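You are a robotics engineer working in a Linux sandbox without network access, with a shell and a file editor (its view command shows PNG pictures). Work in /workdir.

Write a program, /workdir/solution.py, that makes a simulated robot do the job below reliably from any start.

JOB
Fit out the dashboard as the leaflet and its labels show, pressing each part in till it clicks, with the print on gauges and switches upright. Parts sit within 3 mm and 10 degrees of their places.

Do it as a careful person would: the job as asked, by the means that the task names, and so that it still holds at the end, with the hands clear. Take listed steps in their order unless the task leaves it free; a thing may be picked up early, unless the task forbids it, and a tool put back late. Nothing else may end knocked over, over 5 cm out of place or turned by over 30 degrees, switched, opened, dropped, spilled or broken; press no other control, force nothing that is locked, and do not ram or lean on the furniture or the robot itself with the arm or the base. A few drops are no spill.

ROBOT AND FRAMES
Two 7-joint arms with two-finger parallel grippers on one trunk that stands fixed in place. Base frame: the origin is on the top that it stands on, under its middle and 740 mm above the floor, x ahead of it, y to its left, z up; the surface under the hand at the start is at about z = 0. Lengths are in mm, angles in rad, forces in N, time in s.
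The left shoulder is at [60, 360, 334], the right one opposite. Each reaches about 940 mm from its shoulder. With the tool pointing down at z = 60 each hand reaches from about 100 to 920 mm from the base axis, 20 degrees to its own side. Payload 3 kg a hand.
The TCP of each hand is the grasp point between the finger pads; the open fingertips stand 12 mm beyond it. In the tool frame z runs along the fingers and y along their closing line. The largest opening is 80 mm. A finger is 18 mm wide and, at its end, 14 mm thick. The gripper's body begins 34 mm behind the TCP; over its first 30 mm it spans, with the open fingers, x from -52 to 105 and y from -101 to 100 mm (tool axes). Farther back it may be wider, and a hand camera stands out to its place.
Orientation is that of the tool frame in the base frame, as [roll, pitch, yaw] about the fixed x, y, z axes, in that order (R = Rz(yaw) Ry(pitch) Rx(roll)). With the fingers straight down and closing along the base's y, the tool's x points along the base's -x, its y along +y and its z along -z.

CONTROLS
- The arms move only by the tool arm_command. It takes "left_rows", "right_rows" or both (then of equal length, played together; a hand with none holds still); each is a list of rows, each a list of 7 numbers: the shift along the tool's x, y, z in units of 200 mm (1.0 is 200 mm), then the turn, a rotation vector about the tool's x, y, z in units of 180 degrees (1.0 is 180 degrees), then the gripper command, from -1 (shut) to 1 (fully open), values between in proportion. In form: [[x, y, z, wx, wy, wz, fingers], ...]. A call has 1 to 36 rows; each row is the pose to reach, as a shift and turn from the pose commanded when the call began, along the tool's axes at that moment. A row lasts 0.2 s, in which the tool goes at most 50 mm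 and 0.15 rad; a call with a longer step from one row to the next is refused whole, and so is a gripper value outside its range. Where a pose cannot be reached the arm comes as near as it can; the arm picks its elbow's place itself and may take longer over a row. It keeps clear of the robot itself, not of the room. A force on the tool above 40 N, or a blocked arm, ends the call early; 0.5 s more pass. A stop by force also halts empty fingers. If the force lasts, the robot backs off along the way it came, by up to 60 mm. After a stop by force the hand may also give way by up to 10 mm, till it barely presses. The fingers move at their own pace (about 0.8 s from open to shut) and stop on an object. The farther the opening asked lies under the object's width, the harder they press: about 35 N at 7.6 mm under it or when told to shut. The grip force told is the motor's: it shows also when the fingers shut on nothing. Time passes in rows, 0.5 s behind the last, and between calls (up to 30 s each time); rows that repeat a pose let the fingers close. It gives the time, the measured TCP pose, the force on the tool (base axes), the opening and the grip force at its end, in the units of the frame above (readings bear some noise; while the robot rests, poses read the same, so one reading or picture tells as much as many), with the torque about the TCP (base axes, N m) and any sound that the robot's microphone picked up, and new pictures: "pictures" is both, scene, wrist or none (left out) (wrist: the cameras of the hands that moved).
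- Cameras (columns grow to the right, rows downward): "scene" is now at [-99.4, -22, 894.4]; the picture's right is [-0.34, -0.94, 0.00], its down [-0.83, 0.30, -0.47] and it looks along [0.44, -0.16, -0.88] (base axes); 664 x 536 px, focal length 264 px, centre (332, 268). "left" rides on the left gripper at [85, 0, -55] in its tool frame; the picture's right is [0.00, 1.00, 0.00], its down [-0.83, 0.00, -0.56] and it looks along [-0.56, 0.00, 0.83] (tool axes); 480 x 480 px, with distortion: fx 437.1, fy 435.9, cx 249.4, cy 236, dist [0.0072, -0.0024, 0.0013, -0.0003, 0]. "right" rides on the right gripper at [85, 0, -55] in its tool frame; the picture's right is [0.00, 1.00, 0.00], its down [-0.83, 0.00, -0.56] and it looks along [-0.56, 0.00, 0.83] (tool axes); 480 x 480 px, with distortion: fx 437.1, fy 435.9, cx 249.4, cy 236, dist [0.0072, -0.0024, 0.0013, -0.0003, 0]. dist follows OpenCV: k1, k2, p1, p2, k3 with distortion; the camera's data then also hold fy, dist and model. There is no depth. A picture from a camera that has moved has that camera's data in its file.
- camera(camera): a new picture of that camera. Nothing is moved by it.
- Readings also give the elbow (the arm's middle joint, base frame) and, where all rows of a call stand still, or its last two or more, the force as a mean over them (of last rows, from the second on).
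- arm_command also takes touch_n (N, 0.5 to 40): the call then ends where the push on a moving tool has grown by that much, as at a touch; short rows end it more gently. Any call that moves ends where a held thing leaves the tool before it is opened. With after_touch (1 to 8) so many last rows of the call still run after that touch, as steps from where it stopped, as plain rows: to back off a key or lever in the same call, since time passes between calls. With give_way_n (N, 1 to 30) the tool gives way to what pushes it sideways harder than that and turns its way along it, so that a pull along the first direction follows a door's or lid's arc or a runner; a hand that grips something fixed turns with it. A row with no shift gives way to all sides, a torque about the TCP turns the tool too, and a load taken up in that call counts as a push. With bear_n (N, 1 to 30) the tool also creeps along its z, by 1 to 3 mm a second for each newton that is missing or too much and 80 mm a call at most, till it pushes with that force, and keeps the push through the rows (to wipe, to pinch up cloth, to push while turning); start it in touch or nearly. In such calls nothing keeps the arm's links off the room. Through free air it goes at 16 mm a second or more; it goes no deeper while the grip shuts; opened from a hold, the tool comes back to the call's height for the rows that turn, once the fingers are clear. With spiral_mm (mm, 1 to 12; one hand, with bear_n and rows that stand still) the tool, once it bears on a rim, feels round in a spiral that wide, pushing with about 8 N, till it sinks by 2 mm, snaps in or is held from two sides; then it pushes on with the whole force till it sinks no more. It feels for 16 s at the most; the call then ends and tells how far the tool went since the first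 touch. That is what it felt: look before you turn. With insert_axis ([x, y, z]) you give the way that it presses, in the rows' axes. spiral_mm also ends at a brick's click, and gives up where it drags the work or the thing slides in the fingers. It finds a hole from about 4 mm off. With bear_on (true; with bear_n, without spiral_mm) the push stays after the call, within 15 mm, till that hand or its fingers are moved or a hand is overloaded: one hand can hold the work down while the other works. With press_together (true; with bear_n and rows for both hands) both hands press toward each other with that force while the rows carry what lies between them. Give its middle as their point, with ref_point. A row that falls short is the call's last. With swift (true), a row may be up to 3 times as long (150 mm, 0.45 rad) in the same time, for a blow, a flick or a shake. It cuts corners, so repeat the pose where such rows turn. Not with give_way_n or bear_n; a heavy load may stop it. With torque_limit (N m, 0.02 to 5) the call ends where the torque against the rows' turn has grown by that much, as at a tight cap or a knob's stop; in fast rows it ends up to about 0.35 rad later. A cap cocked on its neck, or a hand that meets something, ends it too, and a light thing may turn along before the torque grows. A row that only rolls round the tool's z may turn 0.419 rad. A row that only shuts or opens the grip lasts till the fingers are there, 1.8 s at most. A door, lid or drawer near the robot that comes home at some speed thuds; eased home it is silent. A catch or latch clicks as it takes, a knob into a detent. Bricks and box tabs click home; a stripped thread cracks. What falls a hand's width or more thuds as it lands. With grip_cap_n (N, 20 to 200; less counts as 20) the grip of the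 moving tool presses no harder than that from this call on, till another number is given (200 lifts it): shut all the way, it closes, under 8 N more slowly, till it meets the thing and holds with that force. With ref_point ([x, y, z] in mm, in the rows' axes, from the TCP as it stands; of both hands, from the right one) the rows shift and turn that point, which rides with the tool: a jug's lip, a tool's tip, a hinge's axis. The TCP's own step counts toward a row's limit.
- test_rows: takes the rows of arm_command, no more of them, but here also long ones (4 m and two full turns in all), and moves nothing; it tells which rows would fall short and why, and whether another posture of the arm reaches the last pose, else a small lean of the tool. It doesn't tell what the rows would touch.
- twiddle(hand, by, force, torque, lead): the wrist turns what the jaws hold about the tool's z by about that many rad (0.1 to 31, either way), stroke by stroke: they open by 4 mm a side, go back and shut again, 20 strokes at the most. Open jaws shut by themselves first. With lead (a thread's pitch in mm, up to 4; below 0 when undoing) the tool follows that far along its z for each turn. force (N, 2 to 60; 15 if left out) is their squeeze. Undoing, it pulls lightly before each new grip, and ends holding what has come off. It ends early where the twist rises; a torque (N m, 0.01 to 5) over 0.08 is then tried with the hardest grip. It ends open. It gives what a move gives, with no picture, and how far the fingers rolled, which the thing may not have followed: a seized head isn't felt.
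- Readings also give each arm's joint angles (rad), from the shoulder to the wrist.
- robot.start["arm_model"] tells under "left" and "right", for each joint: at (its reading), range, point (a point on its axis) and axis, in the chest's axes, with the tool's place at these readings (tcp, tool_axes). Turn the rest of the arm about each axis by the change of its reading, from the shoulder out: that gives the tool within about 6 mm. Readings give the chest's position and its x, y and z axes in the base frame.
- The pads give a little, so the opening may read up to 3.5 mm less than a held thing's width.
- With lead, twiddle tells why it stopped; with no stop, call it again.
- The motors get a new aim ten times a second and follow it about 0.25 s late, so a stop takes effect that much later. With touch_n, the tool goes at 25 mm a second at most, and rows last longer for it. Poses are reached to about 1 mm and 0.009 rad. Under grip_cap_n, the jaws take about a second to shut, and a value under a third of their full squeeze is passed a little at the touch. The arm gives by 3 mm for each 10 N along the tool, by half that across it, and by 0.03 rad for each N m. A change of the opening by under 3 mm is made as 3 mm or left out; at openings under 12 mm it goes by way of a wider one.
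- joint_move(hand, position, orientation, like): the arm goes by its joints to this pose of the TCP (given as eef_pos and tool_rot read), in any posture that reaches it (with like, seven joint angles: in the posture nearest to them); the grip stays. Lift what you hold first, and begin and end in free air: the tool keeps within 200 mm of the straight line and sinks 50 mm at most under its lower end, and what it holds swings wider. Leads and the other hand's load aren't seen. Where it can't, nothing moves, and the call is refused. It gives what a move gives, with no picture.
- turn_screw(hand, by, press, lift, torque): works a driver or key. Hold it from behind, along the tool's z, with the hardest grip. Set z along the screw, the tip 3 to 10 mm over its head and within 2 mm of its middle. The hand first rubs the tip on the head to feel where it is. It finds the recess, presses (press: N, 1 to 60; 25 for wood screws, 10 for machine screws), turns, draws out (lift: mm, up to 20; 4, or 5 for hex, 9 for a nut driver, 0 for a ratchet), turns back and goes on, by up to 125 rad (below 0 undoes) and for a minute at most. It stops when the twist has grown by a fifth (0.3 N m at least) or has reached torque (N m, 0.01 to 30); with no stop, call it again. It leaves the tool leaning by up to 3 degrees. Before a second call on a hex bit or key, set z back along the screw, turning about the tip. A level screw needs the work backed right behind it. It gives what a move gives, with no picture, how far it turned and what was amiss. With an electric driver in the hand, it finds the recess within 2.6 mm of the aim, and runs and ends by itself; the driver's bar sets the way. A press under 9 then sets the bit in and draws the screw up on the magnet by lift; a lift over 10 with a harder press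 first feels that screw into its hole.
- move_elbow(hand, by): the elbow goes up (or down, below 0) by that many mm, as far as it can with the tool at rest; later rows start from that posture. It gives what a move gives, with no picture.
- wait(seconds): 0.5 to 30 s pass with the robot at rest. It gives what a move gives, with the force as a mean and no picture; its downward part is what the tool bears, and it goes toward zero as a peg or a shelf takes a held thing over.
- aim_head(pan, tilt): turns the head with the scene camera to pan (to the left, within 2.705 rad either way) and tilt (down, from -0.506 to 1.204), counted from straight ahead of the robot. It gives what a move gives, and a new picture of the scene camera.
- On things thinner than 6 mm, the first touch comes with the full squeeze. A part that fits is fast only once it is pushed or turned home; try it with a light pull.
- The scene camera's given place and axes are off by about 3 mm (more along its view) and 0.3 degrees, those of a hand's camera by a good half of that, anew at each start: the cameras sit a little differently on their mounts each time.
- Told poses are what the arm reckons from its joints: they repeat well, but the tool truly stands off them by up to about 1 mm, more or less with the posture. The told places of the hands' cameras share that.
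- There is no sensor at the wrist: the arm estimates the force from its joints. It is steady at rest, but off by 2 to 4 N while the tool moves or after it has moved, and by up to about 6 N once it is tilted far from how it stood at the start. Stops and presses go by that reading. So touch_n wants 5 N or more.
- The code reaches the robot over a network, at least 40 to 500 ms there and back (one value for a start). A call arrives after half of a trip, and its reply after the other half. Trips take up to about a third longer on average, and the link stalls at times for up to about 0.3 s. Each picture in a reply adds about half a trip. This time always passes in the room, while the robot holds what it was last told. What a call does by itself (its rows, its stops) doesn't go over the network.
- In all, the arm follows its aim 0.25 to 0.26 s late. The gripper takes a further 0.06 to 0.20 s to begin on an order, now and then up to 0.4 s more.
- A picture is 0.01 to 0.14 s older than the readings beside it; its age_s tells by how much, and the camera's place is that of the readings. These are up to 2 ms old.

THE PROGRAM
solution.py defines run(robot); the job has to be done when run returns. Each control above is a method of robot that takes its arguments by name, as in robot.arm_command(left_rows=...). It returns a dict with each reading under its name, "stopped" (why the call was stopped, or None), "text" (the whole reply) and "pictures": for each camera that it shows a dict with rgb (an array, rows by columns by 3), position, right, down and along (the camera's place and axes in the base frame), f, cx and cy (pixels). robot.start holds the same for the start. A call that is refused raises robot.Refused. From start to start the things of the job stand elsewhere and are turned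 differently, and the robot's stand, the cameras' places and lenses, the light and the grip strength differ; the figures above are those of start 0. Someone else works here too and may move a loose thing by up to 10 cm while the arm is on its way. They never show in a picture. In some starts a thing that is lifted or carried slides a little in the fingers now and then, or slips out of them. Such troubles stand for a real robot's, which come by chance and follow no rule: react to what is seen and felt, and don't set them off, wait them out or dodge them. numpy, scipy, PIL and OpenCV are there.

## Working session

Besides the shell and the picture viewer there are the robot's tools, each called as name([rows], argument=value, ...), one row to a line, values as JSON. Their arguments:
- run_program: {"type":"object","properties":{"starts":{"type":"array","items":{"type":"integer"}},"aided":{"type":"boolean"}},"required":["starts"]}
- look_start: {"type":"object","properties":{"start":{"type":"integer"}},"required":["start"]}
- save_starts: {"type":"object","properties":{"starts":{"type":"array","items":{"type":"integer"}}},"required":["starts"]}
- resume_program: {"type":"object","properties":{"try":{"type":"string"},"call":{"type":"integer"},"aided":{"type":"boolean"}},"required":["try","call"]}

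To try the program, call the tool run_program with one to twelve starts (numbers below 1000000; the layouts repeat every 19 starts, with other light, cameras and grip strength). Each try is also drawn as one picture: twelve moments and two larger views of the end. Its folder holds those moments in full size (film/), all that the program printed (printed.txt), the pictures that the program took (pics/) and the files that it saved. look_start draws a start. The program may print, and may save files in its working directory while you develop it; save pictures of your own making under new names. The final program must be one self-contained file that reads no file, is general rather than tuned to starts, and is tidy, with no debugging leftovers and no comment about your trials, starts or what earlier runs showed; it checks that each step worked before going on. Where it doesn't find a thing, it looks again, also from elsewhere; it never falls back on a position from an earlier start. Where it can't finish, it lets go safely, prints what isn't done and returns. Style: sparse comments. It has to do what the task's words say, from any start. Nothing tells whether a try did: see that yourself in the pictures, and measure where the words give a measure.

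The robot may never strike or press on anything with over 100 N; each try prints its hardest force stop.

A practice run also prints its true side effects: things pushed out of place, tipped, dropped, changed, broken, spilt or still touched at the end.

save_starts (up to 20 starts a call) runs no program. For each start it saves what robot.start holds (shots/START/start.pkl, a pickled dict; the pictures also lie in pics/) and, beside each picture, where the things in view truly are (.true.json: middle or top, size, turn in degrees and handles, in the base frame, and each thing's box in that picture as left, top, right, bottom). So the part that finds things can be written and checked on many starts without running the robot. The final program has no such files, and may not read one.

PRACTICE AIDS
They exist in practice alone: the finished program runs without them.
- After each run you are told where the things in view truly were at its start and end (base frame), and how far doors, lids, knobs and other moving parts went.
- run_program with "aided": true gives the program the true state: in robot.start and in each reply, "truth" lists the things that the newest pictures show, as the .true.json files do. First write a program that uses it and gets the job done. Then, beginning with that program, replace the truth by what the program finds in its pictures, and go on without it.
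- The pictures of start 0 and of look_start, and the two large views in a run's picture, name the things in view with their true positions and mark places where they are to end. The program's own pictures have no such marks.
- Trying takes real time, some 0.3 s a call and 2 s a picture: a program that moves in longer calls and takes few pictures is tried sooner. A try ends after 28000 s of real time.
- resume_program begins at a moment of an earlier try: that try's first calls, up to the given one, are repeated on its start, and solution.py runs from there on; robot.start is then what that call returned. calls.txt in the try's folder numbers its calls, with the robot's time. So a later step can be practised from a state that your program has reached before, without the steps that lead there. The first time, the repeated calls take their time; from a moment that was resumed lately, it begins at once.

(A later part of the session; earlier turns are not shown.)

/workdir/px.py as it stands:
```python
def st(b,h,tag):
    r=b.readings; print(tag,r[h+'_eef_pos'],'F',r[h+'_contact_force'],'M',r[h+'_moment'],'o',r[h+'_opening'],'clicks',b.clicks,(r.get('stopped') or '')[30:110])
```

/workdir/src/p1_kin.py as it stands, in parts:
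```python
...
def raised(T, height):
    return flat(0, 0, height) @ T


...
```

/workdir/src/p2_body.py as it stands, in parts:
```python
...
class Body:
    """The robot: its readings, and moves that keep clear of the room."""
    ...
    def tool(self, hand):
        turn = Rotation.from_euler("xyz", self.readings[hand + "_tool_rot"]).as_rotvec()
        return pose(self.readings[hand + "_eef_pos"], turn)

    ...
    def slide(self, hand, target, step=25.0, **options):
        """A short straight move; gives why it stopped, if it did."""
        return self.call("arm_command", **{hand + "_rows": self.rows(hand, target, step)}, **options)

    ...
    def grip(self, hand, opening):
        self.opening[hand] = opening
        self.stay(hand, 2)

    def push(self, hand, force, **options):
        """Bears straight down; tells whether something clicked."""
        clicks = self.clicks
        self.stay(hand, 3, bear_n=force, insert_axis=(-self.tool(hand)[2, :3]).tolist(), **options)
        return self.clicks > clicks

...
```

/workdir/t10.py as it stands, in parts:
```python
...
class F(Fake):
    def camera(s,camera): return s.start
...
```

```bash
cd /workdir && cat src/p3_shapes.py src/p4_picture.py
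```

```text
# ---------------------------------------------------------------- shapes

COLOURS = dict(bench=(110, 128, 110), black=(36, 36, 35), hollow=(18, 18, 18), dark=(56, 56, 56),
               slate=(90, 96, 100), grey=(132, 134, 135), steel=(150, 151, 143), glass=(106, 122, 114),
               white=(230, 230, 220), paper=(190, 188, 175), red=(190, 52, 46), orange=(225, 120, 45),
               yellow=(210, 180, 45), green=(50, 135, 70), blue=(55, 95, 175), purple=(115, 60, 140),
               tan=(190, 155, 100), wood=(145, 110, 70))


def tone(rgb):
    """Lightness and two tints, all 0 for the bench."""
    level = np.log((np.asarray(rgb, np.float32) + 20) / np.add(COLOURS["bench"], 20, dtype=np.float32))
    return level @ np.array([[1 / 6, 1, 0], [1 / 6, -1, -1], [1 / 6, 0, 1]], np.float32)


def circle(radius, x=0.0, y=0.0):
    angles = np.arange(32) * np.pi / 16
    return np.column_stack([x + radius * np.cos(angles), y + radius * np.sin(angles)])


def oblong(width, length, x=0.0, y=0.0, yaw=0.0):
    corners = np.array([(-1, -1, 0), (1, -1, 0), (1, 1, 0), (-1, 1, 0)]) * (width / 2, length / 2, 0)
    return carry(flat(x, y, 0, yaw), corners)[:, :2]


class Solid:
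    """A convex prism, or a hole of that form; its top may have another outline and a slope."""

    def __init__(self, outline, low, high, colour, top=None, slope=0.0, hole=False):
        top = outline if top is None else top
        self.foot = np.column_stack([outline, np.full(len(outline), low)])
        self.head = np.column_stack([top, high + slope * top[:, 1]])
        along = np.roll(self.foot, -1, 0) - self.foot
        self.normal = np.vstack([np.cross(along, self.head - self.foot), -UP, (0, -slope, 1)])
        self.normal /= norm(self.normal, axis=1, keepdims=True)
        self.offset = np.sum(self.normal * np.vstack([self.foot, self.foot[0], self.head[0]]), 1)
        self.colours = [colour] * len(outline) + ["hollow" if hole else colour, colour]
        self.corners = np.vstack([self.foot, self.head])
        self.middle = self.corners.mean(0)
        self.radius = norm(self.corners - self.middle, axis=1).max()
        self.hole = hole

    def placed(self, T):
        new = copy.copy(self)
        new.foot, new.head, new.corners, new.middle = (carry(T, p) for p in (self.foot, self.head, self.corners, self.middle))
        new.normal = self.normal @ T[:3, :3].T
        new.offset = self.offset + new.normal @ T[:3, 3]
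        return new

    def edges(self, spacing):
        """Points on the edges, each with its direction and its two faces."""
        n = len(self.foot)
        for k in range(n):
            after = (k + 1) % n
            for a, b, faces in ((self.foot[k], self.foot[after], (k, n)),
                                (self.head[k], self.head[after], (k, n if self.hole else n + 1)),
                                (self.foot[after], self.head[after], (k, after))):
                count = round(norm(b - a) / spacing + 0.25)
                for share in (np.arange(count) + 0.5) / max(count, 1):
                    yield a + share * (b - a), (b - a) / norm(b - a), faces

    def gap(self, points):
        outside = points @ self.normal.T - self.offset
        side, end = outside[:, :-2].max(1), outside[:, -2:].max(1)
        return np.where((side > 0) & (end > 0), np.hypot(side, end), np.maximum(side, end))

    def meet(self, origin, rays):
        """Depth and face at which rays of unit length meet it."""
        slant = rays @ self.normal.T
        depth = (self.offset - self.normal @ origin) / np.where(slant == 0, 1e-9, slant)
        enter, leave = np.where(slant < 0, depth, -np.inf), np.where(slant < 0, np.inf, depth)
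        near, face = enter.max(1), enter.argmax(1)
        met = (near < leave.min(1)) & (near > 0)
        if self.hole:
            met, face = met & (face == len(self.normal) - 1), leave.argmin(1)
        return np.where(met, near, np.inf), face


class Shape:
    """Coloured solids in one frame."""

    def __init__(self, solids, spacing=2.5):
        self.solids = solids
        self.first = np.cumsum([0] + [len(s.normal) for s in solids])
        self.tones = tone([COLOURS[c] for s in solids for c in s.colours])
        self.normals = np.vstack([-s.normal if s.hole else s.normal for s in solids])
        self.corners = np.vstack([s.corners for s in solids if not s.hole])
        low, high = self.corners.min(0), self.corners.max(0)
        self.middle, self.size = (low + high) / 2, high - low
        self.radius = norm(self.corners - self.middle, axis=1).max()
        edges = [(point, way, np.add(faces, first)) for s, first in zip(solids, self.first)
                 for point, way, faces in s.edges(spacing)]
        self.points, self.ways, self.sides = (np.array(c) for c in zip(*edges))


def joined(things, spacing=2.5):
    return Shape([solid.placed(T) for shape, T in things for solid in shape.solids], spacing)


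def render(things, origin, rays):
    """What rays meet among (shape, pose) pairs: the thing's number or -1, the face and the tone."""
    depth, tones = np.full(len(rays), np.inf), np.zeros((len(rays), 3), np.float32)
    which, face = np.full(len(rays), -1), np.zeros(len(rays), int)
    for number, (shape, T) in enumerate(things):
        start, ways = carry(inv(T), origin), rays @ T[:3, :3]
        shaded = shape.tones + np.outer(0.25 * (shape.normals @ T[2, :3] - 1), (1, 0, 0))
        for solid, first in zip(shape.solids, shape.first):
            to = solid.middle - start
            near = np.flatnonzero(to @ to - (ways @ to) ** 2 < solid.radius ** 2)
            if len(near):
                far, met = solid.meet(start, ways[near])
                front = far < depth[near]
                near, met = near[front], met[front] + first
                depth[near], which[near], face[near], tones[near] = far[front], number, met, shaded[met]
    return which, face, tones


def clearance(balls, things):
    """Least distance from the balls to the (shape, pose) pairs."""
    least = np.inf
    for shape, T in things:
        centres = carry(inv(T), balls[:, :3])
        if (norm(centres - shape.middle, axis=1) - balls[:, 3]).min() < shape.radius + 30:
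            least = min(least, *((s.gap(centres) - balls[:, 3]).min() for s in shape.solids if not s.hole))
    return least


def finger_outlines(opening):
    """Corners of convex pieces that cover the fingers, in the tool frame."""
    tip = [(x, y, z) for x in (-9.5, 9.5) for y, z in ((0, -13), (0, 12.5), (16, 12.5), (20, -13))]
    root = [(x, y, z) for x in (-12, 12) for y, z in ((4, -10), (20, -10), (4, -40), (70, -40))]
    return [(np.array(piece) + (0, opening / 2, 0)) * (1, side, 1) for piece in (tip, root) for side in (-1, 1)]


def gauge(colour):
    return Shape([Solid(circle(25.7), 0, 31, "steel"), Solid(circle(29), 31, 37.5, "glass"),
                  Solid(circle(29), 37.5, 39.8, "steel", circle(27)), Solid(circle(25.2), 39.8, 40, colour)])


def switch(colour):
    return Shape([Solid(oblong(19.4, 35.4), 0, 22.5, "black"), Solid(oblong(24.4, 47), 22.5, 25.3, "black"),
                  Solid(oblong(22.3, 42.3), 25.3, 34.4, colour, slope=0.1),
                  Solid(oblong(12.5, 5.5, 0, 12.1), 34.4, 34.5, "black", slope=0.1)])


def fuse(colour):
    return Shape([Solid(oblong(14.5, 0.8), 0, 6.3, "steel"), Solid(oblong(17.3, 3.6), 6.3, 16.8, colour),
                  Solid(oblong(19, 5), 16.8, 18.7, colour)], 1.2)


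def label(colour, width, length):
    return Shape([Solid(oblong(width, length), 0.4, 0.5, colour)])


SWITCH_COLOURS = dict(NAV="green", ANCHOR="white", BILGE="blue", HORN="red", DECK="yellow", PUMP="orange")
FUSE_COLOURS = {"5 A": "tan", "3 A": "purple", "10 A": "red", "15 A": "blue", "20 A": "yellow", "30 A": "green"}
COLUMNS = -120 + 39.0 * np.arange(6)
PANEL_TOP = 46.0
PANEL = Shape(
    [Solid(oblong(300, 216), -5, 0, "slate"), Solid(oblong(300, 216), -PANEL_TOP, -5, "wood"),
     Solid(oblong(224, 18, -22.5, -78), 0, 9, "dark")]
    + [Solid(circle(r, u, v), -5, 0.01, "slate", hole=True)
       for u, v, r in ((-100, 66, 26.1), (-27, 66, 26.1), (46, 66, 26.1), (115, 68, 14.15), (121, -8, 11.25))]
    + [Solid(oblong(21.6, 37.3, u, -8), -5, 0.01, "slate", hole=True) for u in COLUMNS]
    + [Solid(oblong(15.9, 3.4, u, -78), 2, 9.01, "black", hole=True) for u in COLUMNS], 4)
STAND = Shape([Solid(oblong(222, 44), 0, 3.2, "black"), Solid(oblong(222, 44), 3.2, 15.7, "wood")])
STAND_SLOTS = [flat(x, 0, 9.4) for x in range(-90, 91, 36)]
LEAFLET = Shape([Solid(oblong(420, 4), 0, 265, "white", oblong(420, 4, 0, 135))], 8)
COVER = Shape([Solid(oblong(231, 25), 0, 25.8, "glass")]
              + [Solid(oblong(30, 25, x), 25.8, 26, "red") for x in (-100.5, 100.5)])
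OUTLET = Shape([Solid(circle(13.1), 0, 5.4, "glass"), Solid(circle(13.3), 5.4, 35.6, "black"),
                Solid(circle(17.9), 35.6, 43.6, "black"), Solid(circle(10.4), 20, 43.61, "hollow", hole=True)])
STOP = Shape([Solid(circle(10.7), 0, 26, "black"), Solid(circle(15.4), 26, 33.9, "yellow"),
              Solid(circle(12), 33.9, 40.9, "red"), Solid(circle(12), 40.9, 44, "red", circle(8))])
CAP = Shape([Solid(circle(9), 0, 8, "grey"), Solid(circle(16), 8, 15.8, "grey"),
             Solid(circle(16), 15.8, 17.2, "grey", circle(15))])
PADS = Shape([Solid((np.array(piece) * (side, 1))[::side], 92, 92.01, "black") for side in (1, -1) for piece in (
    [(52.1, 34.0), (41.0, 35.1), (36.8, 29.1), (36.3, 27.4), (37.2, 25.8), (47.0, 25.6)],
    [(52.1, 34.0), (50.8, 42.2), (38.1, 40.4), (35.9, 38.5), (35.2, 36.1), (34.8, 32.9), (35.4, 30.2), (36.8, 29.1)],
    [(50.8, 42.2), (47.5, 48.5), (39.3, 48.5), (37.4, 42.6), (38.1, 40.0)])], 0.8)  # open, in their camera's frame
NEEDLE = carry(flat(0, -5.7, 40.4, 2.54), np.outer(np.arange(5, 21), (1, 0, 0)))


# ---------------------------------------------------------------- pictures

SHADOW = 0.22  # a step in lightness at an outline that shade alone can undo


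def bench_colour(rgb):
    """The colour of the green bench in a picture, as a list that is empty where little of it shows."""
    pixels = rgb[::3, ::3].reshape(-1, 3).astype(float)
    green = np.log(pixels + 1) @ (-0.5, 1, -0.5)
    bench = (green > 0.09) & (green < 0.28) & (pixels[:, 1] > 50)
    return [np.median(pixels[bench], 0)] if bench.mean() > 0.08 else []


class Picture:
    """A picture with its camera, and the fitting of shapes to it."""

    def __init__(self, data, bench):
        self.origin = np.array(data["position"], float)
        self.axes = Rotation.from_matrix([data["right"], data["down"], data["along"]]).as_matrix()
        self.focal = np.array([data["f"], data.get("fy", data["f"])])
        self.centre = np.array([data["cx"], data["cy"]])
        self.lens = np.array(data.get("dist", np.zeros(5)), float)
        self.tones = tone(cv2.GaussianBlur((data["rgb"] / bench * COLOURS["bench"]).astype(np.float32), (0, 0), 0.6))
        self.clear = np.ones(data["rgb"].shape[:2], np.uint8)
        self.clear[[0, 1, -2, -1]] = self.clear[:, [0, 1, -2, -1]] = 0

    def hide(self, corners):
        cv2.fillConvexPoly(self.clear, cv2.convexHull(self.project(corners).astype(np.int32)), 0)

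    def hide_balls(self, balls):
        for ball in balls[(balls[:, :3] - self.origin) @ self.axes[2] > 1.5 * balls[:, 3]]:
            across = np.linalg.svd(self.rays(ball[:3]))[2][1:]
            self.hide(ball[:3] + circle(ball[3]) @ across)

    def misplacement(self):
        """How far a hand's camera sits from its told place, by the open pads; a list that is empty where unsure."""
        camera = pose(self.origin, Rotation.from_matrix(self.axes.T).as_rotvec())
        T, found = self.fit(PADS, camera, np.array([2, 2, 2.5, 0, 0, 0.003]), frame=camera)
        return [-(inv(camera) @ T)[:3, 3]] if found > 0.6 else []

    def project(self, points):
        seen = (points - self.origin) @ self.axes.T
        x, y = (np.clip(seen[..., k] / np.maximum(seen[..., 2], 1), -2, 2) for k in (0, 1))
        k1, k2, p1, p2, k3 = self.lens
        square = x * x + y * y
        gain = 1 + square * (k1 + square * (k2 + square * k3)) + 2 * (p1 * y + p2 * x)
        return np.stack([x * gain + p2 * square, y * gain + p1 * square], -1) * self.focal + self.centre

    def rays(self, points):
        rays = points.reshape(-1, 3) - self.origin
        return rays / norm(rays, axis=1, keepdims=True)

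    def sample(self, pixels):
        return cv2.remap(self.tones, pixels.astype(np.float32), None, cv2.INTER_LINEAR, borderMode=cv2.BORDER_REPLICATE)

    def shows(self, points):
        x, y = np.moveaxis(np.clip(np.rint(self.project(points)), 0, np.array(self.clear.shape[::-1]) - 1).astype(int), -1, 0)
        return self.clear[y, x] > 0

    def colours(self, patches, names):
        """Shares out the named colours among patches of points, each to the one it suits best."""
        seen = np.array([np.median(self.sample(self.project(patch)[None])[0], 0) for patch in patches])
        pure = tone([COLOURS[name] for name in names])
        faded = [pure + glare * (tone(COLOURS["white"]) - pure) * (0, 1, 1) for glare in (0, 0.15, 0.3, 0.45)]
        cost = norm((seen[:, None, None] - faded) * (0.7, 1, 1), axis=3).min(1)
        return {names[k]: patch for patch, k in zip(*linear_sum_assignment(cost ** 2))}

    def needle(self, T):
        """The pose of a gauge, turned so that its red needle lies as in the picture; None if that is hidden."""
        yaws = np.radians(np.arange(360))
        points = carry(T, NEEDLE @ spin(UP, yaws).swapaxes(1, 2))
        red = self.sample(self.project(points))[..., 1]
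        red = np.clip((red - np.median(red, 0)) * self.shows(points), 0, 0.6).mean(1)
        peak = np.maximum(red - 0.6 * red.max(), 0)
        return T @ flat(0, 0, 0, np.angle(peak @ np.exp(1j * yaws))) if red.max() > 0.08 else None

    def level(self, centre, cells, step):
        """A level grid round a point, and the picture's tones on it with the shade on the bench evened out."""
        ticks = step * np.arange(-cells, cells + 1)
        grid = np.stack(np.meshgrid(ticks, ticks, [0]), -1)[:, :, 0] + centre
        tones, shown = self.sample(self.project(grid)), self.shows(grid)
        bare = (shown & (norm(tones[..., 1:], axis=2) < 0.07) & (abs(tones[..., 0]) < 0.3)).astype(np.float32)
        shade, weight = (cv2.GaussianBlur(a, (0, 0), 15 / step) for a in (tones[..., 0] * bare, bare))
        tones[..., 0] -= shade / (weight + 0.02)
        return grid, tones * shown[..., None], shown.astype(np.float32)

    def match(self, shape, rest, centre, radius, yaws):
        """Likeness (1 at best), yaw and place of the shape, lying as rest, for each cell within radius of centre."""
        corners = carry(rest, shape.corners)
        middle, top = carry(rest, shape.middle), corners[:, 2].max()
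        centre = np.array([*centre[:2], top])
        step = max(np.sort(shape.size)[1] / 36, shape.radius / 60, norm(centre - self.origin) / self.focal[0] / 1.5, radius / 160)
        margin, wide = int(max(5, np.sort(shape.size)[1] / 8) / step) + 1, int(radius / step)
        slant = norm((centre - self.origin)[:2]) / (self.origin[2] - top)
        half = int((norm((corners - middle)[:, :2], axis=1).max() + min(slant, 1.5) * np.ptp(corners[:, 2])) / step) + margin
        grid, tones, shown = self.level(centre, half + wide, step)
        energy = np.sum(tones ** 2, -1)
        rays = self.rays(grid[wide:wide + 2 * half + 1, wide:wide + 2 * half + 1])
        brush = cv2.getStructuringElement(cv2.MORPH_ELLIPSE, (2 * margin + 1,) * 2)
        likeness = []
        for yaw in yaws:
            which, _, sprite = render([(shape, flat(*centre[:2], 0, yaw) @ flat(*-middle[:2]) @ rest)], self.origin, rays)
            mask = cv2.dilate((which >= 0).reshape(2 * half + 1, -1).astype(np.float32), brush)
            sprite = cv2.GaussianBlur(sprite.reshape(*mask.shape, 3), (0, 0), 0.9)
            common, there, own = (cv2.matchTemplate(a, b, cv2.TM_CCORR) for a, b in (
                (tones, sprite), (energy, mask), (0.2 + 0.8 * shown, np.sum(sprite ** 2, -1))))
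            likeness.append(2 * common / (there + own + 1e-3))
        return np.max(likeness, 0), yaws[np.argmax(likeness, 0)], grid[half:-half, half:-half, :2]

    def search(self, shape, rest, centre, radius, yaws, allowed=None, count=3):
        """The likeliest poses of a shape that lies as rest near centre, as (likeness, pose), best first."""
        likeness, _, places = self.match(shape, rest, centre, radius, yaws)
        if allowed:
            likeness[~allowed(places)] = -1
        middle, found = carry(rest, shape.middle), []
        for _ in range(count):
            cell = np.unravel_index(likeness.argmax(), likeness.shape)
            if likeness[cell] < 0.25:
                break
            near, yaw, place = self.match(shape, rest, places[cell], 8 + 0.05 * norm(places[cell] - centre[:2]), yaws)
            best = np.unravel_index(near.argmax(), near.shape)
            found.append((near[best], flat(*place[best], 0, yaw[best]) @ flat(*-middle[:2]) @ rest))
            likeness[norm(places - places[cell], axis=2) < max(12, shape.radius / 3)] = -1
        return sorted(found, key=lambda pair: -pair[0])

    def edges(self, shape, T, others):
        """The shape's visible edge points, their pixels, the direction across and the change of tone there."""
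        points = carry(T, shape.points)
        keep = np.flatnonzero(self.shows(points))
        points, pixels = points[keep], self.project(points[keep])
        sight = self.rays(points)
        aside = np.cross(sight, shape.ways[keep] @ T[:3, :3].T)
        aside *= norm(points - self.origin, axis=1, keepdims=True) / (norm(aside, axis=1, keepdims=True) + 1e-9)
        across = self.project(points + 1e-3 * aside) - pixels
        across /= norm(across, axis=1, keepdims=True) + 1e-9
        things = [(shape, T), *others]
        own, inner, tones = False, True, []
        for side in (-1, 1):
            which, face, _ = render(things, self.origin, self.rays(points + side * 0.3 / self.focal[0] * aside))
            own = own | ((which == 0) & (face[:, None] == shape.sides[keep]).any(1))
            which, _, seen = render(things, self.origin, self.rays(points + side * 1.5 / self.focal[0] * aside))
            inner = inner & (which == 0)
            tones.append(seen)
        change = tones[1] - tones[0]
        change[:, 0] -= np.clip(change[:, 0], -SHADOW, SHADOW) * ~inner
        good = own & (norm(change, axis=1) > 0.12)
        return shape.points[keep][good], pixels[good], across[good], change[good]

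    def fit(self, shape, T, spread, others=(), frame=None):
        """Moves a shape till its edges lie on the picture's; gives the pose and the share of edges found.

        spread tells how unsure T is, as a shift and a turn in frame."""
        frame = flat(*carry(T, shape.middle)) if frame is None else frame

        def moved(d):
            return frame @ pose(*np.split(d * spread, 2)) @ inv(frame) @ T

        d, random, found = np.zeros(6), np.random.default_rng(0), 0.0
        for wide in (1.2, 0.4, 0.12, 0, 0):
            points, pixels, across, change = self.edges(shape, moved(d), others)
            if len(points) < 12:
                return T, 0.0
            slopes = np.column_stack([np.sum((self.project(carry(moved(d + e), points)) - pixels) * across, 1) / 0.01
                                      for e in 0.01 * np.eye(6)])
            sway = wide * np.median(norm(slopes, axis=1))
            reach = int(min(4 * sway, 90)) + 4
            steps = np.arange(-reach, reach + 1)
            contrast = norm(change, axis=1, keepdims=True)
            line = self.sample(pixels[:, None] + steps[:, None] * across[:, None])
            rise = np.sum(np.gradient(line, axis=1) * change[:, None], 2) / contrast ** 2
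            weight = np.minimum(contrast[:, 0], 0.4) / np.minimum(contrast, 0.4).sum()
            each = np.arange(len(points))
            if wide:
                merit = cv2.dilate(np.clip(5 * rise - 0.2, 0, 1), np.ones((1, 1 + 2 * int(sway / 6))))
                merit = cv2.GaussianBlur(merit, (0, 1), 0.6 + sway / 8)
                merit[:, [0, -1]] = 0
                trials = wide * random.normal(size=(3000, 6)) * random.uniform(0.2, 1.2, (3000, 1))
                hits = merit[each, np.clip(np.rint(trials @ slopes.T).astype(int) + reach, 0, 2 * reach)]
                d = d + trials[(hits @ weight - 0.004 * np.sum((d + trials) ** 2, 1)).argmax()]
                continue
            peak = (rise * np.exp(-steps ** 2 / 12))[:, 1:-1].argmax(1) + 1
            before, at, after = (rise[each, peak + k] for k in (-1, 0, 1))
            off = steps[peak] + np.clip((after - before) / np.maximum(4 * at - 2 * (before + after), 1e-6), -1, 1)
            weight, shift = weight * np.clip(10 * at - 0.3, 0, 1), np.zeros(6)
            for _ in range(6):
                trust = 40 * weight / (1 + (off - slopes @ shift) ** 2)
                shift = np.linalg.solve(slopes.T @ (trust[:, None] * slopes) + np.eye(6), slopes.T @ (trust * off) - d)
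            d, found = d + shift, weight @ (abs(off - slopes @ shift) < 1.5)
        return moved(d), found
```

```bash
cd /workdir && cat src/p5_world.py src/dev_head.py build.py dev.py e.py px.py probe.py; ls runs | tail -20
```

```text
# ---------------------------------------------------------------- the things on the bench

def turns(count, whole=2 * np.pi):
    return np.arange(count) * whole / count


@dataclass(eq=False)
class Kind:
    grips: list  # (heading of the hand, width between the pads, height of the TCP over the foot)
    depth: float  # of the seated foot under the rim
    yaws: np.ndarray  # those to tell apart in a picture
    alike: np.ndarray  # turns that fit the seat as well
    ahead: float = 0.0  # of the TCP from the middle
    play: tuple = (0, 0, 0)  # the turn that closing fingers may give it
    slope: float = 0.0  # of its top, along y


GAUGE = Kind([(a, 58, 38) for a in turns(12)], 30, turns(1), turns(1))
SWITCH = Kind([(a + across, width, 39.5) for a in turns(2) for across, width in ((0, 42), (np.pi / 2, 22.3))],
              22, turns(24), turns(1), play=(0, 0, 0.42), slope=0.1)
FUSE = Kind([(a, 5, 21) for a in turns(2)], 6.3, turns(12, np.pi), turns(2), play=(0.26, 0, 0))
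LID = Kind([(a, 25.5, 24) for a in turns(2)], 9, turns(45, np.pi), turns(2), 42)


def round_kind(width, height, depth):
    return Kind([(a, width, height) for a in turns(12)], depth, turns(1), turns(12))


@dataclass(eq=False)
class Part:
    name: str
    kind: Kind
    shape: Shape
    rim: np.ndarray = None  # middle of its hole's rim, in the panel's frame
    colour: str = ""  # tells it from the others of its kind
    pose: np.ndarray = None  # where it lies loose, if that is known
    last: np.ndarray = None  # where it was lost
    absent: tuple = ()  # places where a hand's camera did not find it
    slot: np.ndarray = None  # its place in the fuse stand
    seat: np.ndarray = None  # its pose in the panel's frame, once it is in


def parts_in_order():
    gauges = [Part(name + " gauge", GAUGE, gauge(colour), flat(u, 66), colour)
              for name, colour, u in (("FUEL", "white", -100), ("VOLTS", "dark", -27), ("TRIM", "blue", 46))]
    switches = [Part(name + " switch", SWITCH, switch(colour), None, colour) for name, colour in SWITCH_COLOURS.items()]
    fuses = [Part(name + " fuse", FUSE, fuse(colour), None, colour) for name, colour in FUSE_COLOURS.items()]
    return gauges + switches + fuses + [
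        Part("fuse cover", LID, COVER, flat(-22.5, -78, 9)),
        Part("power outlet", round_kind(36, 43, 35), OUTLET, flat(115, 68)),
        Part("stop button", round_kind(30.4, 36, 26), STOP, flat(121, -8)),
        Part("outlet cap", round_kind(30, 17, 7), CAP, flat(115, 68, 9))]


def patch(T, width, length):
    return carry(T, [(x * width, y * length, 0) for x in np.linspace(-0.5, 0.5, 9) for y in np.linspace(-0.5, 0.5, 5)])


def top_of(part, T):
    width, length, height = part.shape.size
    return patch(T @ flat(0, 0, height - 1), 0.6 * width, 0.6 * length)


class World:
    """What is known of the bench, and the looking that keeps it up to date."""

    def __init__(self, body):
        self.body = body
        self.parts = parts_in_order()
        self.stand = Part("fuse stand", Kind([], 0, turns(30, np.pi), turns(2)), STAND)
        self.board, self.labels = PANEL, []
        self.panel = self.leaflet = None
        self.bench = {camera: [] for camera in ("scene", *HANDS)}
        self.mount = {hand: [] for hand in HANDS}
        for hand in HANDS:
            self.picture(hand, body.readings["pictures"][hand])

    def of_kind(self, kind):
        return [part for part in self.parts if part.kind is kind]

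    def loose(self):
        """All that should lie on the bench by itself."""
        return [part for part in self.parts + [self.stand] if part.seat is None and part.slot is None
                and (part.kind is not FUSE or part.last is not None)]

    def things(self, without=None):
        found = [(self.board, self.panel), (LEAFLET, self.leaflet)]
        return found + [(p.shape, p.pose) for p in self.parts + [self.stand] if p.pose is not None and p is not without]

    def place(self, part, T):
        """Notes where a part lies; None where it is lost."""
        part.last, part.pose = part.last if part.pose is None else part.pose, T
        for inside in self.parts if part is self.stand else ():
            if inside.slot is not None:
                inside.pose = None if T is None else T @ inside.slot

    def picture(self, camera, data=None):
        self.body.calls = getattr(self.body, "calls", 0) + (data is None)  #dev
        data = data or self.body.robot.camera(camera=camera)["pictures"][camera]
        seen = self.bench[camera]
        seen += bench_colour(data["rgb"])
        picture = Picture(data, np.median(seen, 0) if seen else COLOURS["bench"])
        picture.rgb, picture.bench = data["rgb"], np.median(seen, 0) if seen else COLOURS["bench"]  #dev
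        for hand in HANDS:
            if hand != camera:
                picture.hide_balls(self.body.balls(hand))
                continue
            if self.body.width(hand) > 79.7:
                self.mount[hand] += picture.misplacement()
            picture.origin += np.median(self.mount[hand] or [np.zeros(3)], 0) @ picture.axes
            picture.hide_balls(self.body.fixed_balls(hand))
            for corners in finger_outlines(self.body.width(hand)):
                picture.hide(carry(self.body.tool(hand), corners))
        picture.hide_balls(MAST_BALLS[:-8])
        return picture

    def scene_pictures(self):
        """Pictures of the head camera: as it stands, then turned to either side."""
        yield self.picture("scene")
        for pan in (0.0, -0.6, 0.6):
            self.body.call("aim_head", pan=pan, tilt=1.05)
            yield self.picture("scene", self.body.readings["pictures"]["scene"])

    def find_panel(self):
        for picture in self.scene_pictures():
            for _, T in picture.search(PANEL, flat(0, 0, PANEL_TOP), np.array([450.0, 0]), 520, turns(48), count=1):
                T, found = picture.fit(PANEL, T, np.array([8, 8, 1, 0, 0, 0.06]))
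                guesses = itertools.product((-90, 0, 90), (160, 210, 260), [-PANEL_TOP], (-0.28, -0.1, 0.1, 0.28))
                fits = [picture.fit(LEAFLET, T @ flat(*guess), np.array([30, 20, 1, 0, 0, 0.07]), [(PANEL, T)])
                        for guess in guesses]
                leaflet, outline = max(fits, key=lambda fit: fit[1])
                if found > 0.6 and outline > 0.3:
                    self.panel, self.leaflet = T, leaflet
                    self.fence()
                    return picture
        raise Trouble("the dashboard and its leaflet are not in view")

    def fence(self):
        """Tells the arms what to keep clear of: the wall and its shelf, the leaflet, the next benches and all that lies low."""
        floor = raised(self.panel, -PANEL_TOP)
        self.body.walls = [box(floor, (4000, 200, 4000), (0, 570, 0))]
        self.body.tall = [box(self.leaflet @ pose(turn=(-0.471, 0, 0)), (424, 14, 301), (0, 4, 148)),
                          box(self.leaflet, (424, 100, 160), (0, 143, 80)), box(floor, (4000, 500, 600), (0, 480, 1060))]
        self.body.tall += [box(floor, (110, 110, 125), (-670, 350, 62))]
        self.body.tall += [box(floor, (1000, 900, 640), (u, 50, 0)) for u in (-1380, 1380)]
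        self.body.low = [box(floor, (4000, 4000, 90)), box(self.panel, (300, 216, 56))]

    def read_panel(self, picture):
        """Measures the panel closely and reads which colour belongs in which column."""
        T, found = picture.fit(PANEL, self.panel, np.array([6, 6, 1.5, 0, 0, 0.015]))
        rows = ((SWITCH, -50, (22, 3), -8, 0), (FUSE, -100, (24, 10.5), -78, 9))
        if found < 0.45 or not picture.shows(carry(T, [(u, row[1], 0) for u in COLUMNS for row in rows])).all():
            return False
        for kind, v, (width, length), hole, rim in rows:
            patches = [patch(T @ flat(u, v), width - 2, length - 2) for u in COLUMNS]
            columns = picture.colours(patches, [part.colour for part in self.of_kind(kind)])
            for part in self.of_kind(kind):
                u = COLUMNS[columns[part.colour]]
                part.rim = flat(u, hole, rim)
                self.labels.append((label(part.colour, width, length), flat(u, v)))
        keep("panel", "", picture, T, found)  #dev
        shift = flat(*(T - self.panel)[:2, 3])
        for part in self.loose():
            part.pose = None if part.pose is None else shift @ part.pose
        self.panel, self.leaflet = T, shift @ self.leaflet
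        self.rebuild()
        self.fence()
        return True

    def rebuild(self):
        seated = [(part.shape, part.seat) for part in self.parts if part.seat is not None and part.kind is not LID]
        self.board = joined([(PANEL, np.eye(4))] + self.labels + seated, 3)

    def on_bench(self, places):
        u, v = np.moveaxis((places - self.panel[:2, 3]) @ self.panel[:2, :2], -1, 0)
        return (abs(u) < 620) & (v > -385) & (v < 400)

    def fits_in(self, part, T):
        """Whether no other known thing lies there."""
        spine = np.outer(np.linspace(-0.5, 0.5, 9), (max(part.shape.size[0] - part.shape.size[1], 0), 0, 0))
        others = [thing for thing in self.things(part) if part is not self.stand or thing[0].size[1] > 6]
        return clearance(np.column_stack([carry(T, spine + part.shape.middle), np.full(9, 5)]), others) > 0

    def survey(self, picture):
        """Looks for the missing parts in a picture of the head camera; each thing seen goes to its likest part."""
        picture.hide(carry(self.panel, PANEL.corners))
        picture.hide(carry(self.leaflet, LEAFLET.corners))
        found = [(likeness + part.shape.radius / 1500, part, T)
                 for part in self.loose() if part.pose is None and part.kind is not FUSE
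                 for centre in carry(self.panel, [(-340, 0, 0), (340, 0, 0)])
                 for likeness, T in picture.search(part.shape, np.eye(4), centre, 320,
                                                   part.kind.yaws[::2] + yaw_of(self.panel), self.on_bench)]
        for likeness, part, T in sorted(found, key=lambda one: -one[0]):
            new = all(norm(T[:2, 3] - place) > 25 for place in part.absent)
            if part.pose is None and likeness > 0.7 and new and self.fits_in(part, T):
                self.place(part, self.facing(part, T))

    def facing(self, part, T):
        """Of the poses that look alike, the one that is turned least from how the part last lay."""
        before = next(yaw_of(A) for A in (part.pose, part.last, self.panel) if A is not None)
        return min((T @ flat(0, 0, 0, a) for a in part.kind.alike), key=lambda A: abs(wrap(yaw_of(A) - before)))

    def measure(self, picture, part, centre, radius):
        """Finds a loose part closely in a hand's picture; tells whether it is within radius of centre."""
        shape, yaws = part.shape, part.kind.yaws + yaw_of(self.panel)
        inside = [(p.shape, p.slot) for p in self.parts if p.slot is not None and part is self.stand]
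        others = [] if inside else self.things(part)
        colours = [p.colour for p in self.of_kind(part.kind) if p.seat is None and p.colour]
        spread = np.array([6, 6, 1.5, 0, 0, 0.7 * np.ptp(yaws) / len(yaws)])
        for likeness, T in picture.search(shape, np.eye(4), centre, radius, yaws):
            if likeness < 0.4:
                break
            T, found = picture.fit(shape, self.facing(part, T), spread, others)
            if inside:
                T, _ = picture.fit(joined([(shape, np.eye(4))] + inside), T, spread / 4)
            log(f"  see {part.name} like {likeness:.2f} found {found:.2f} at {show(T)} " + ("" if part.pose is None else f"moved {norm((T - part.pose)[:2, 3]):.1f}")) if found > 0.3 else None  #dev
            keep('see', part.name, picture, T, likeness, found)  #dev
            if likeness / 2 + found < 0.95 or (colours and part.colour not in picture.colours([top_of(part, T)], colours)):
                continue
            T = picture.needle(T) if part.kind is GAUGE else T
            if T is not None:
                self.place(part, T)
                return True
        return False

    def in_sight(self, picture, part):
        points = np.vstack([top_of(part, part.pose), carry(part.pose, part.shape.corners)])
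        which = render([(part.shape, part.pose)] + self.things(part), picture.origin, picture.rays(points[:45]))[0]
        return picture.shows(points).all() and (which == 0).all() and picture.rays(points)[0, 2] < -0.6

    def update(self, picture, sought=None):
        """Checks the loose parts that should show in a hand's picture, and looks there for the missing ones."""
        for part in self.loose():
            if part.pose is not None and (part is sought or self.in_sight(picture, part)):
                if not self.measure(picture, part, part.pose[:3, 3], 22):
                    log(f"  LOST {part.name} at {show(part.pose)}")  #dev
                    keep('lost', part.name, picture, part.pose)  #dev
                    part.absent += (part.pose[:2, 3],)
                    self.place(part, None)
        sight = picture.axes[2] * picture.origin[2] / -picture.axes[2, 2]
        for part in self.loose():
            if part.pose is None:
                self.measure(picture, part, picture.origin + sight, 0.6 * norm(sight))

    def read_stand(self, picture):
        """Reads which fuse is in which slot of the stand."""
        patches = [patch(self.stand.pose @ raised(slot, 18.7), 17, 3) for slot in STAND_SLOTS]
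        if not picture.shows(np.array(patches)).all():
            return False
        slots = picture.colours(patches, list(FUSE_COLOURS.values()))
        log(f"  stand {list(slots)}")  #dev
        keep("stand", "", picture, self.stand.pose)  #dev
        for part in self.of_kind(FUSE):
            part.slot = STAND_SLOTS[slots[part.colour]]
        self.place(self.stand, self.stand.pose)
        return True


import pickle, time
np.set_printoptions(precision=1, suppress=True, linewidth=200)
_LOG, _KEPT, _T0 = [], [], time.time()
def log(text):
    _LOG.append(text)
    with open("log.txt", "a") as f: f.write(text + "\n")
def show(T): return np.round([*T[:3, 3], np.degrees(yaw_of(T))], 1)
def keep(*items):
    _KEPT.append(tuple({k: v for k, v in vars(i).items() if k != "tones"} if isinstance(i, Picture) else i for i in items))
def finish():
    pickle.dump(_KEPT, open("kept.pkl", "wb")); print("real %.0f s, cpu %.0f s" % (time.time() - _T0, time.process_time()))
import sys,glob
src=''.join(open(f).read() for f in sorted(glob.glob('/workdir/src/p*.py')))
if 'final' in sys.argv:
    src=''.join(l for l in src.splitlines(True) if not l.rstrip().endswith('#dev'))
else: src+=open('/workdir/src/dev_head.py').read()
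open('/workdir/solution.py','w').write(src); compile(src,'s','exec')
import pickle, json, time, sys, glob
exec(compile(''.join(open(f).read() for f in sorted(glob.glob('/workdir/src/p*.py')))+open('/workdir/src/dev_head.py').read(),'/workdir/solution.py','exec'))
def log(t): print(t)
np.set_printoptions(precision=1,suppress=True,linewidth=200)
def start(s): return pickle.load(open(f'/workdir/shots/{s}/start.pkl','rb'))
def save(n,rgb): cv2.imwrite('/workdir/v/'+n+'.png',np.ascontiguousarray(rgb[:,:,::-1]) if rgb.ndim==3 else rgb)
def tool_of(d):
    R=np.column_stack([d['right'],d['down'],d['along']])@inv(np.column_stack([[0,1,0],[-0.8307,0,-0.5567],[-0.5567,0,0.8307]]))
    T=np.eye(4); T[:3,:3]=Rotation.from_matrix(R).as_matrix(); T[:3,3]=np.array(d['position'])-T[:3,:3]@(85,0,-55); return T
def pic_of(d,opening=80,bench=None):
    b=bench_colour(d['rgb'])[0] if bench is None else bench
    p=Picture(d,b); p.rgb=d['rgb']
    if 'dist' in d:
        for c in finger_outlines(opening): p.hide(carry(tool_of(d),c))
    return p
def overlay(p,items,k=2,others=(),crop=None):
    im=cv2.resize(p.rgb,None,fx=k,fy=k,interpolation=cv2.INTER_CUBIC); al=[]
    for shape,T in items:
        _,px,_,_=p.edges(shape,T,others); al.append(px)
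        for x,y in px: cv2.circle(im,(int(((x+.5)*k-.5)*16),int(((y+.5)*k-.5)*16)),14,(255,0,255),-1,cv2.LINE_AA,4)
    if crop:
        c=(p.project(carry(items[0][1],items[0][0].middle))*k).astype(int); im=np.pad(im,((crop*2,)*2,(crop*2,)*2,(0,0))); c=np.clip(c,-crop,np.array(p.clear.shape[::-1])*k+crop)+crop*2
        im=im[c[1]-crop:c[1]+crop,c[0]-crop:c[0]+crop]
    return im
def mosaic(ims,n,name='a'):
    ims=ims+[ims[0]*0]*(-len(ims)%n); save(name,np.vstack([np.hstack(ims[i:i+n]) for i in range(0,len(ims),n)]))
def xyz(T): return np.round([*T[:3,3],np.degrees(yaw_of(T))],1)
class Fake:
    class Refused(Exception): pass
    def __init__(s,st): s.start=st
def truth(s):
    d={}
    for f in glob.glob(f'/workdir/shots/{s}/pics/*.true.json'):
        for t in json.load(open(f)).get('things',[]): d[(t['name'],tuple(t['centre']))]=t
    return list(d.values())
def kept(run):
    K=pickle.load(open(glob.glob(f'/workdir/runs/{run}*/kept.pkl')[0],'rb')); out=[]
    for k in K:
        k=list(k)
        for i,x in enumerate(k):
            if isinstance(x,dict) and 'rgb' in x:
                p=Picture.__new__(Picture); p.__dict__.update(x)
                b=x.get('bench'); b=(bench_colour(x['rgb']) or [np.array(COLOURS['bench'])])[0] if b is None else b
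                p.tones=tone(cv2.GaussianBlur((x['rgb']/b*COLOURS['bench']).astype(np.float32),(0,0),0.6)); k[i]=p
        out.append(k)
    return out
PARTS={p.name:p for p in parts_in_order()}; PARTS['fuse stand']=Part('fuse stand',None,STAND)
def sub(f,a,b,n=1):
    f='/workdir/src/'+f; s=open(f).read(); assert s.count(a)>=1,(f,a); open(f,'w').write(s.replace(a,b) if n==0 else s.replace(a,b,n))
def cut(f,a,b,new):
    f='/workdir/src/'+f; s=open(f).read(); i=s.index(a); j=s.index(b,i) if b else len(s); open(f,'w').write(s[:i]+new+s[j:])
def st(b,h,tag):
    r=b.readings; print(tag,r[h+'_eef_pos'],'F',r[h+'_contact_force'],'M',r[h+'_moment'],'o',r[h+'_opening'],'clicks',b.clicks,(r.get('stopped') or '')[30:110])
import sys,glob
src=''.join(open(f).read() for f in sorted(glob.glob('/workdir/src/p*.py')))+open('/workdir/src/dev_head.py').read()
open('/workdir/solution.py','w').write(src+'\n'+sys.stdin.read())
015_start5
016_start5
017_start5
018_start2
019_start12
019_start9
020_start9
021_start9
022_start38
022_start39
022_start42
022_start44
022_start47
022_start48
022_start50
022_start51
022_start53
022_start54
022_start55
022_start56
```

```bash
cd /workdir && for s in 38 44 48 55; do echo "=== $s"; grep -n -A12 "^outlet cap" runs/022_start$s/log.txt | grep -v "  see \(stop\|power\|fuse\)" | head -24; done; echo; for s in 39 42; do echo "=== $s"; grep -n -A12 "^outlet cap" runs/022_start$s/log.txt | head -12; done
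```

```text
=== 38
208:outlet cap: t 505 right cost 1.3 head 150 lean -0 skew  
209-  see outlet cap like 0.88 found 0.95 at [ 732.6 -509.9    2.   -45.1] moved 0.3
210-  grip 29.0 of 30 off [ 0.3  0.2 -0. ] 
211-  hand 0.52 [-0.7 -0.6  0.7] [-0.   0.7  0. ] slid 0.55 [ 6.7 -0.7 -0.4] [  0.2 -11.8   0. ] width 29.0
212-  hole 0.57 [ 0.9 -1.2  0.5] aim [0.3 0.4 2.4] in 4.8 of 7.0 clicks 0
213-  push 15 5.2 off [0.4 0.6] clicks 0
214-  push 26 5.3 off [0.4 0.6] clicks 0
215-  shut on it 30.1
216-TROUBLE the outlet cap did not click (call 345)
=== 44
140:outlet cap: t 741 right cost 1.4 head 150 lean -0 skew  
141-  see outlet cap like 0.90 found 0.98 at [ 744.3 -460.2    1.1  -45.2] moved 0.6
142-  grip 29.0 of 30 off [-0.2  0.1 -0.1] 
143-  hand 0.64 [-0.5 -0.1  0.6] [ 0.1  0.3 -0. ] slid 0.52 [5.7 0.  0.5] [ -0.2 -12.7   0. ] width 29.0
144-  hole 0.68 [0.3 0.5 0.1] aim [-0.5  0.2  3.1] in 4.5 of 7.0 clicks 0
145-  push 15 4.7 off [0.4 0.3] clicks 0
146-  push 26 4.8 off [0.4 0.3] clicks 0
147-  shut on it 29.9
148-TROUBLE the outlet cap did not click (call 383)
=== 48
153:outlet cap: t 678 right cost 1.3 head 180 lean -0 skew  
154-  see outlet cap like 0.92 found 0.98 at [ 719.8 -477.7    0.3  -45. ] moved 0.3
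155-  grip 29.5 of 30 off [-0.4  0.1 -0.5] 
156-  hand 0.23 [-0.5  0.1 -0.2] [-0.   0.2 -0. ] slid 0.60 [0.7 0.2 5.8] [-0.  -7.6 -0. ] width 29.5 SLID
157-  hole 0.63 [-0.1  0.4  0.5] aim [-0.1 -0.4  2.7] in 6.8 of 7.0 clicks 0
158-    ! arm_command stopped in row 2 (right hand): the force on the tool passed its limit at 40 N (the readings are from after the stop); the commanded pose is now the measured one
159-  push 15 8.7 off [0.6 0.3] clicks 0
160-  push 26 9.5 off [0.5 0.4] clicks 0
161-  shut on it 30.5
162-TROUBLE the outlet cap did not click (call 408)
=== 55
137:outlet cap: t 622 right cost 1.3 head 150 lean -0 skew  
138-  see outlet cap like 0.93 found 0.99 at [ 751.2 -378.3    1.4  -45.1] moved 3.0
139-  grip 29.2 of 30 off [-0.1  0.3 -0.5] 
140-  hand 0.55 [-0.3  0.4  0.8] [-0.1  0.8  0. ] slid 0.55 [6.  0.5 0.5] [  0.  -12.7   0.1] width 29.2
141-  hole 0.64 [0.1 1.3 0.2] aim [-0.   0.6  2.9] in 4.5 of 7.0 clicks 0
142-  push 15 4.7 off [-0.5  0.1] clicks 0
143-  push 26 4.8 off [-0.5  0.1] clicks 0
144-  shut on it 30.0
145-TROUBLE the outlet cap did not click (call 376)

=== 39
170:outlet cap: t 665 right cost 1.7 head 150 lean -0 skew  
171-  see outlet cap like 0.93 found 0.97 at [ 776.9 -452.9    1.1  -44.8] moved 0.2
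172-  grip 29.0 of 30 off [ 0.  -0.3 -0.1] 
173-  hand 0.61 [-0.6 -0.3  0.9] [-0.1  0.6  0. ] slid 0.59 [ 6.7  0.  -0.3] [  0.3 -12.2   0. ] width 29.0
174-  hole 0.69 [ 0.5 -0.1  0.4] aim [0.6 0.2 3.7] in 4.7 of 7.0 clicks 0
175-  push 15 4.8 off [-0.2 -0.2] clicks 0
176-  push 26 4.9 off [-0.2 -0.2] clicks 0
177-  press 20 {}: top [ 0.4 -0.2  1.6] clicks False
178-  press 30 {}: top [ 0.4 -0.3  1.6] clicks False
179-  press 30 {'spiral_mm': 2}: top [-4.8  0.7  1.7] clicks False
=== 42
162:outlet cap: t 720 right cost 1.9 head 90 lean -0 skew  
163-  see outlet cap like 0.90 found 0.95 at [ 731.8 -436.6    2.4  -45.1] moved 1.3
164-  grip 29.2 of 30 off [ 0.3 -0.5  0.6] 
165-  hand 0.69 [ 0.4 -0.2  0.1] [ 0.1  0.3 -0. ] slid 0.73 [ 0.6 -0.3 -0.1] [ 0.4  0.4 -0.1] width 29.2
166-  hole 0.77 [ 0.2 -0.1  0.2] aim [-0.1 -0.2  3.5] in -0.9 of 7.0 clicks 0
167-  spiral 4.8 off [ 0.5 -1.5] clicks 1
```

```bash
cd /workdir && for s in 38 39 42 44 47 48 50 51 53 54 55 56; do echo "=== $s"; grep -B4 "fingers missed" runs/022_start$s/log.txt | grep -E "cost|grip|TROUBLE" | cut -c1-170 | head -14; done
```

```text
=== 38
PUMP switch: t 307 right cost 7.3 head 270 lean -33 skew  
  grip 0.0 of 22.3 off [ 0.7  0.2 -0. ] 
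TROUBLE the fingers missed the PUMP switch (call 196)
=== 39
PUMP switch: t 291 left cost 5.8 head 180 lean 24 skew  
  grip 45.6 of 42 off [ 0.9 -0.8 -0.1] 
TROUBLE the fingers missed the PUMP switch (call 190)
PUMP switch: t 311 left cost 5.4 head 180 lean 24 skew  
  grip 45.6 of 42 off [ 0.1 -0.9  0.4] 
TROUBLE the fingers missed the PUMP switch (call 197)
PUMP switch: t 320 left cost 5.4 head 180 lean 24 skew  
  grip 45.6 of 42 off [-0.5  0.4 -0.8] 
TROUBLE the fingers missed the PUMP switch (call 204)
PUMP switch: t 329 left cost 5.5 head 180 lean 24 skew  
  grip 45.6 of 42 off [-0.  -0.  -0.8] 
TROUBLE the fingers missed the PUMP switch (call 211)
=== 42
HORN switch: t 280 left cost 1.7 head 180 lean -0 skew  
  grip 0.0 of 42 off [ 0.1 -0.2  0.3] 
TROUBLE the fingers missed the HORN switch (call 155)
=== 44
=== 47
=== 48
VOLTS gauge: t 66 right cost 1.7 head 210 lean -0 skew  
  grip 74.2 of 58 off [ 0.3 -0.1 15. ] stopped in row 5 (right hand): the force on the tool changed
TROUBLE the fingers missed the VOLTS gauge (call 36)
PUMP switch: t 328 left cost 8.4 head 180 lean 12 skew  
  grip 45.6 of 42 off [ 0.2  0.1 -0.4] 
TROUBLE the fingers missed the PUMP switch (call 205)
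=== 50
10 A fuse: t 374 right cost 20.9 head 360 lean 48 skew [-0.26, 0.0, 0.0] 
  grip 11.5 of 5 off [-4.   1.1  4. ] stopped in row 8 (right hand): the force on the tool changed
TROUBLE the fingers missed the 10 A fuse (call 226)
10 A fuse: t 391 right cost 20.2 head 360 lean 48 skew [-0.26, 0.0, 0.0] 
  grip 12.3 of 5 off [-4.2  1.6  4.3] stopped in row 8 (right hand): the force on the tool changed
TROUBLE the fingers missed the 10 A fuse (call 232)
10 A fuse: t 400 right cost 20.2 head 360 lean 48 skew [-0.26, 0.0, 0.0] 
  grip 12.3 of 5 off [-3.8  2.3  4.3] stopped in row 8 (right hand): the force on the tool changed
TROUBLE the fingers missed the 10 A fuse (call 238)
10 A fuse: t 409 right cost 20.2 head 360 lean 48 skew [-0.26, 0.0, 0.0] 
  grip 12.3 of 5 off [-4.1  1.8  4.1] stopped in row 8 (right hand): the force on the tool changed
TROUBLE the fingers missed the 10 A fuse (call 244)
10 A fuse: t 418 right cost 20.1 head 360 lean 48 skew [-0.26, 0.0, 0.0] 
  grip 12.0 of 5 off [-4.3  1.2  4.5] stopped in row 8 (right hand): the force on the tool changed
=== 51
VOLTS gauge: t 65 right cost 1.6 head 240 lean -0 skew  
  grip 0.0 of 58 off [ 0.5  0.3 -0.4] 
TROUBLE the fingers missed the VOLTS gauge (call 41)
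HORN switch: t 272 left cost 12.5 head 270 lean -33 skew [0.0, 0.0, 0.42] 
  grip 0.0 of 22.3 off [ 9.1 -0.4 14.2] 
TROUBLE the fingers missed the HORN switch (call 164)
=== 53
=== 54
HORN switch: t 233 left cost 6.6 head 360 lean -12 skew  
  grip 45.6 of 42 off [0.1 0.2 0.1] 
TROUBLE the fingers missed the HORN switch (call 152)
HORN switch: t 247 left cost 6.1 head 360 lean -12 skew  
  grip 45.8 of 42 off [-0.4  0.   0.2] 
TROUBLE the fingers missed the HORN switch (call 159)
HORN switch: t 257 left cost 6.1 head 360 lean -12 skew  
  grip 45.8 of 42 off [-0.7 -0.3 -0. ] 
TROUBLE the fingers missed the HORN switch (call 166)
HORN switch: t 265 left cost 6.2 head 360 lean -12 skew  
  grip 45.6 of 42 off [0.3 0.4 0.1] 
TROUBLE the fingers missed the HORN switch (call 173)
HORN switch: t 274 left cost 8.1 head 360 lean -24 skew  
  grip 45.8 of 42 off [-0.6  0.3 -0.1] 
=== 55
=== 56
NAV switch: t 172 left cost 1.5 head 360 lean -0 skew  
  grip 0.0 of 42 off [-0.2 -0.4  0.2] 
TROUBLE the fingers missed the NAV switch (call 100)
PUMP switch: t 416 left cost 4.1 head 180 lean 24 skew  
  grip 45.7 of 42 off [ 0.4 -0.8  0.4] 
TROUBLE the fingers missed the PUMP switch (call 220)
```

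```bash
cd /workdir && ls runs/022_start38 runs/022_start38/film | head -40; tail -12 runs/022_start38/calls.txt | cut -c1-260; echo; tail -5 runs/022_start39/log.txt; tail -8 runs/022_start39/calls.txt | cut -c1-260; cat runs/022_start39/printed.txt | tail -5; grep -n -A9 "^outlet cap" runs/0{15,16,17,18,19,20,21}*/log.txt | grep -E "hole|push|press|spiral" | head -30
```

```text
runs/022_start38:
calls.txt
film
film.png
kept.pkl
log.txt
pics
printed.txt
solution.py

runs/022_start38/film:
00_0s.png
01_31s.png
02_57s.png
03_80s.png
04_106s.png
05_133s.png
06_176s.png
07_221s.png
08_283s.png
09_360s.png
10_445s.png
11_533s.png
334 517.3 s joint_move
335 517.3 s camera
336 519.4 s arm_command
337 520.8 s arm_command
338 523.1 s arm_command
339 524.3 s arm_command
340 525.5 s arm_command
341 527.7 s arm_command
342 528.9 s arm_command
343 530.1 s arm_command
344 531.3 s arm_command
345 532.5 s arm_command

  push 15 4.8 off [-0.2 -0.2] clicks 0
  push 26 4.9 off [-0.2 -0.2] clicks 0
  press 20 {}: top [ 0.4 -0.2  1.6] clicks False
  press 30 {}: top [ 0.4 -0.3  1.6] clicks False
  press 30 {'spiral_mm': 2}: top [-4.8  0.7  1.7] clicks False
423 689.4 s arm_command
424 690.7 s arm_command
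425 691.5 s arm_command
426 692.5 s arm_command
427 693.6 s arm_command
428 694.8 s arm_command
429 711.6 s arm_command
430 712.5 s arm_command
real 594 s, cpu 61 s
Not done: []
runs/015_start2/log.txt-141-  hole 0.66 [2.  0.7 0.9] aim [-0.4  0.3  2.8] in 3.5 of 5.5 clicks 0
runs/015_start2/log.txt-142-  press 24: top 0.5 clicks 1 
runs/015_start3/log.txt-242-  hole 0.67 [-0.7  0.5  0.9] aim [-0.3 -0.2  3.2] in 5.1 of 5.5 clicks 0
runs/015_start3/log.txt-243-  press 24: top -0.2 clicks 1 
runs/015_start5/log.txt-174-  hole 0.81 [-0.1 -1.6  0.4] aim [-0.1 -0.4  2.3] in 5.8 of 7.0 clicks 0
runs/015_start5/log.txt-176-  push 7.0 clicks 1grep: runs/016*/log.txt: No such file or directory
grep: runs/017*/log.txt: No such file or directory
grep: runs/018*/log.txt: No such file or directory
grep: runs/019*/log.txt: No such file or directory
grep: runs/021*/log.txt: No such file or directory
```

```bash
cd /workdir && (cat px.py; cat <<'E'
def run(robot):
    b=Body(robot); h='right'; st(b,h,'start'); b.opening[h]=0
    b.push(h,26); st(b,h,'push'); print(b.readings['text'][:300])
    b.grip(h,36); st(b,h,'open')
    b.slide(h,raised(b.tool(h),22),10); st(b,h,'up')
    robot.camera(camera='right')
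    b.grip(h,0); st(b,h,'shut')
    robot.camera(camera='right')
E
) | python probe.py
```

```text
(no output)
```

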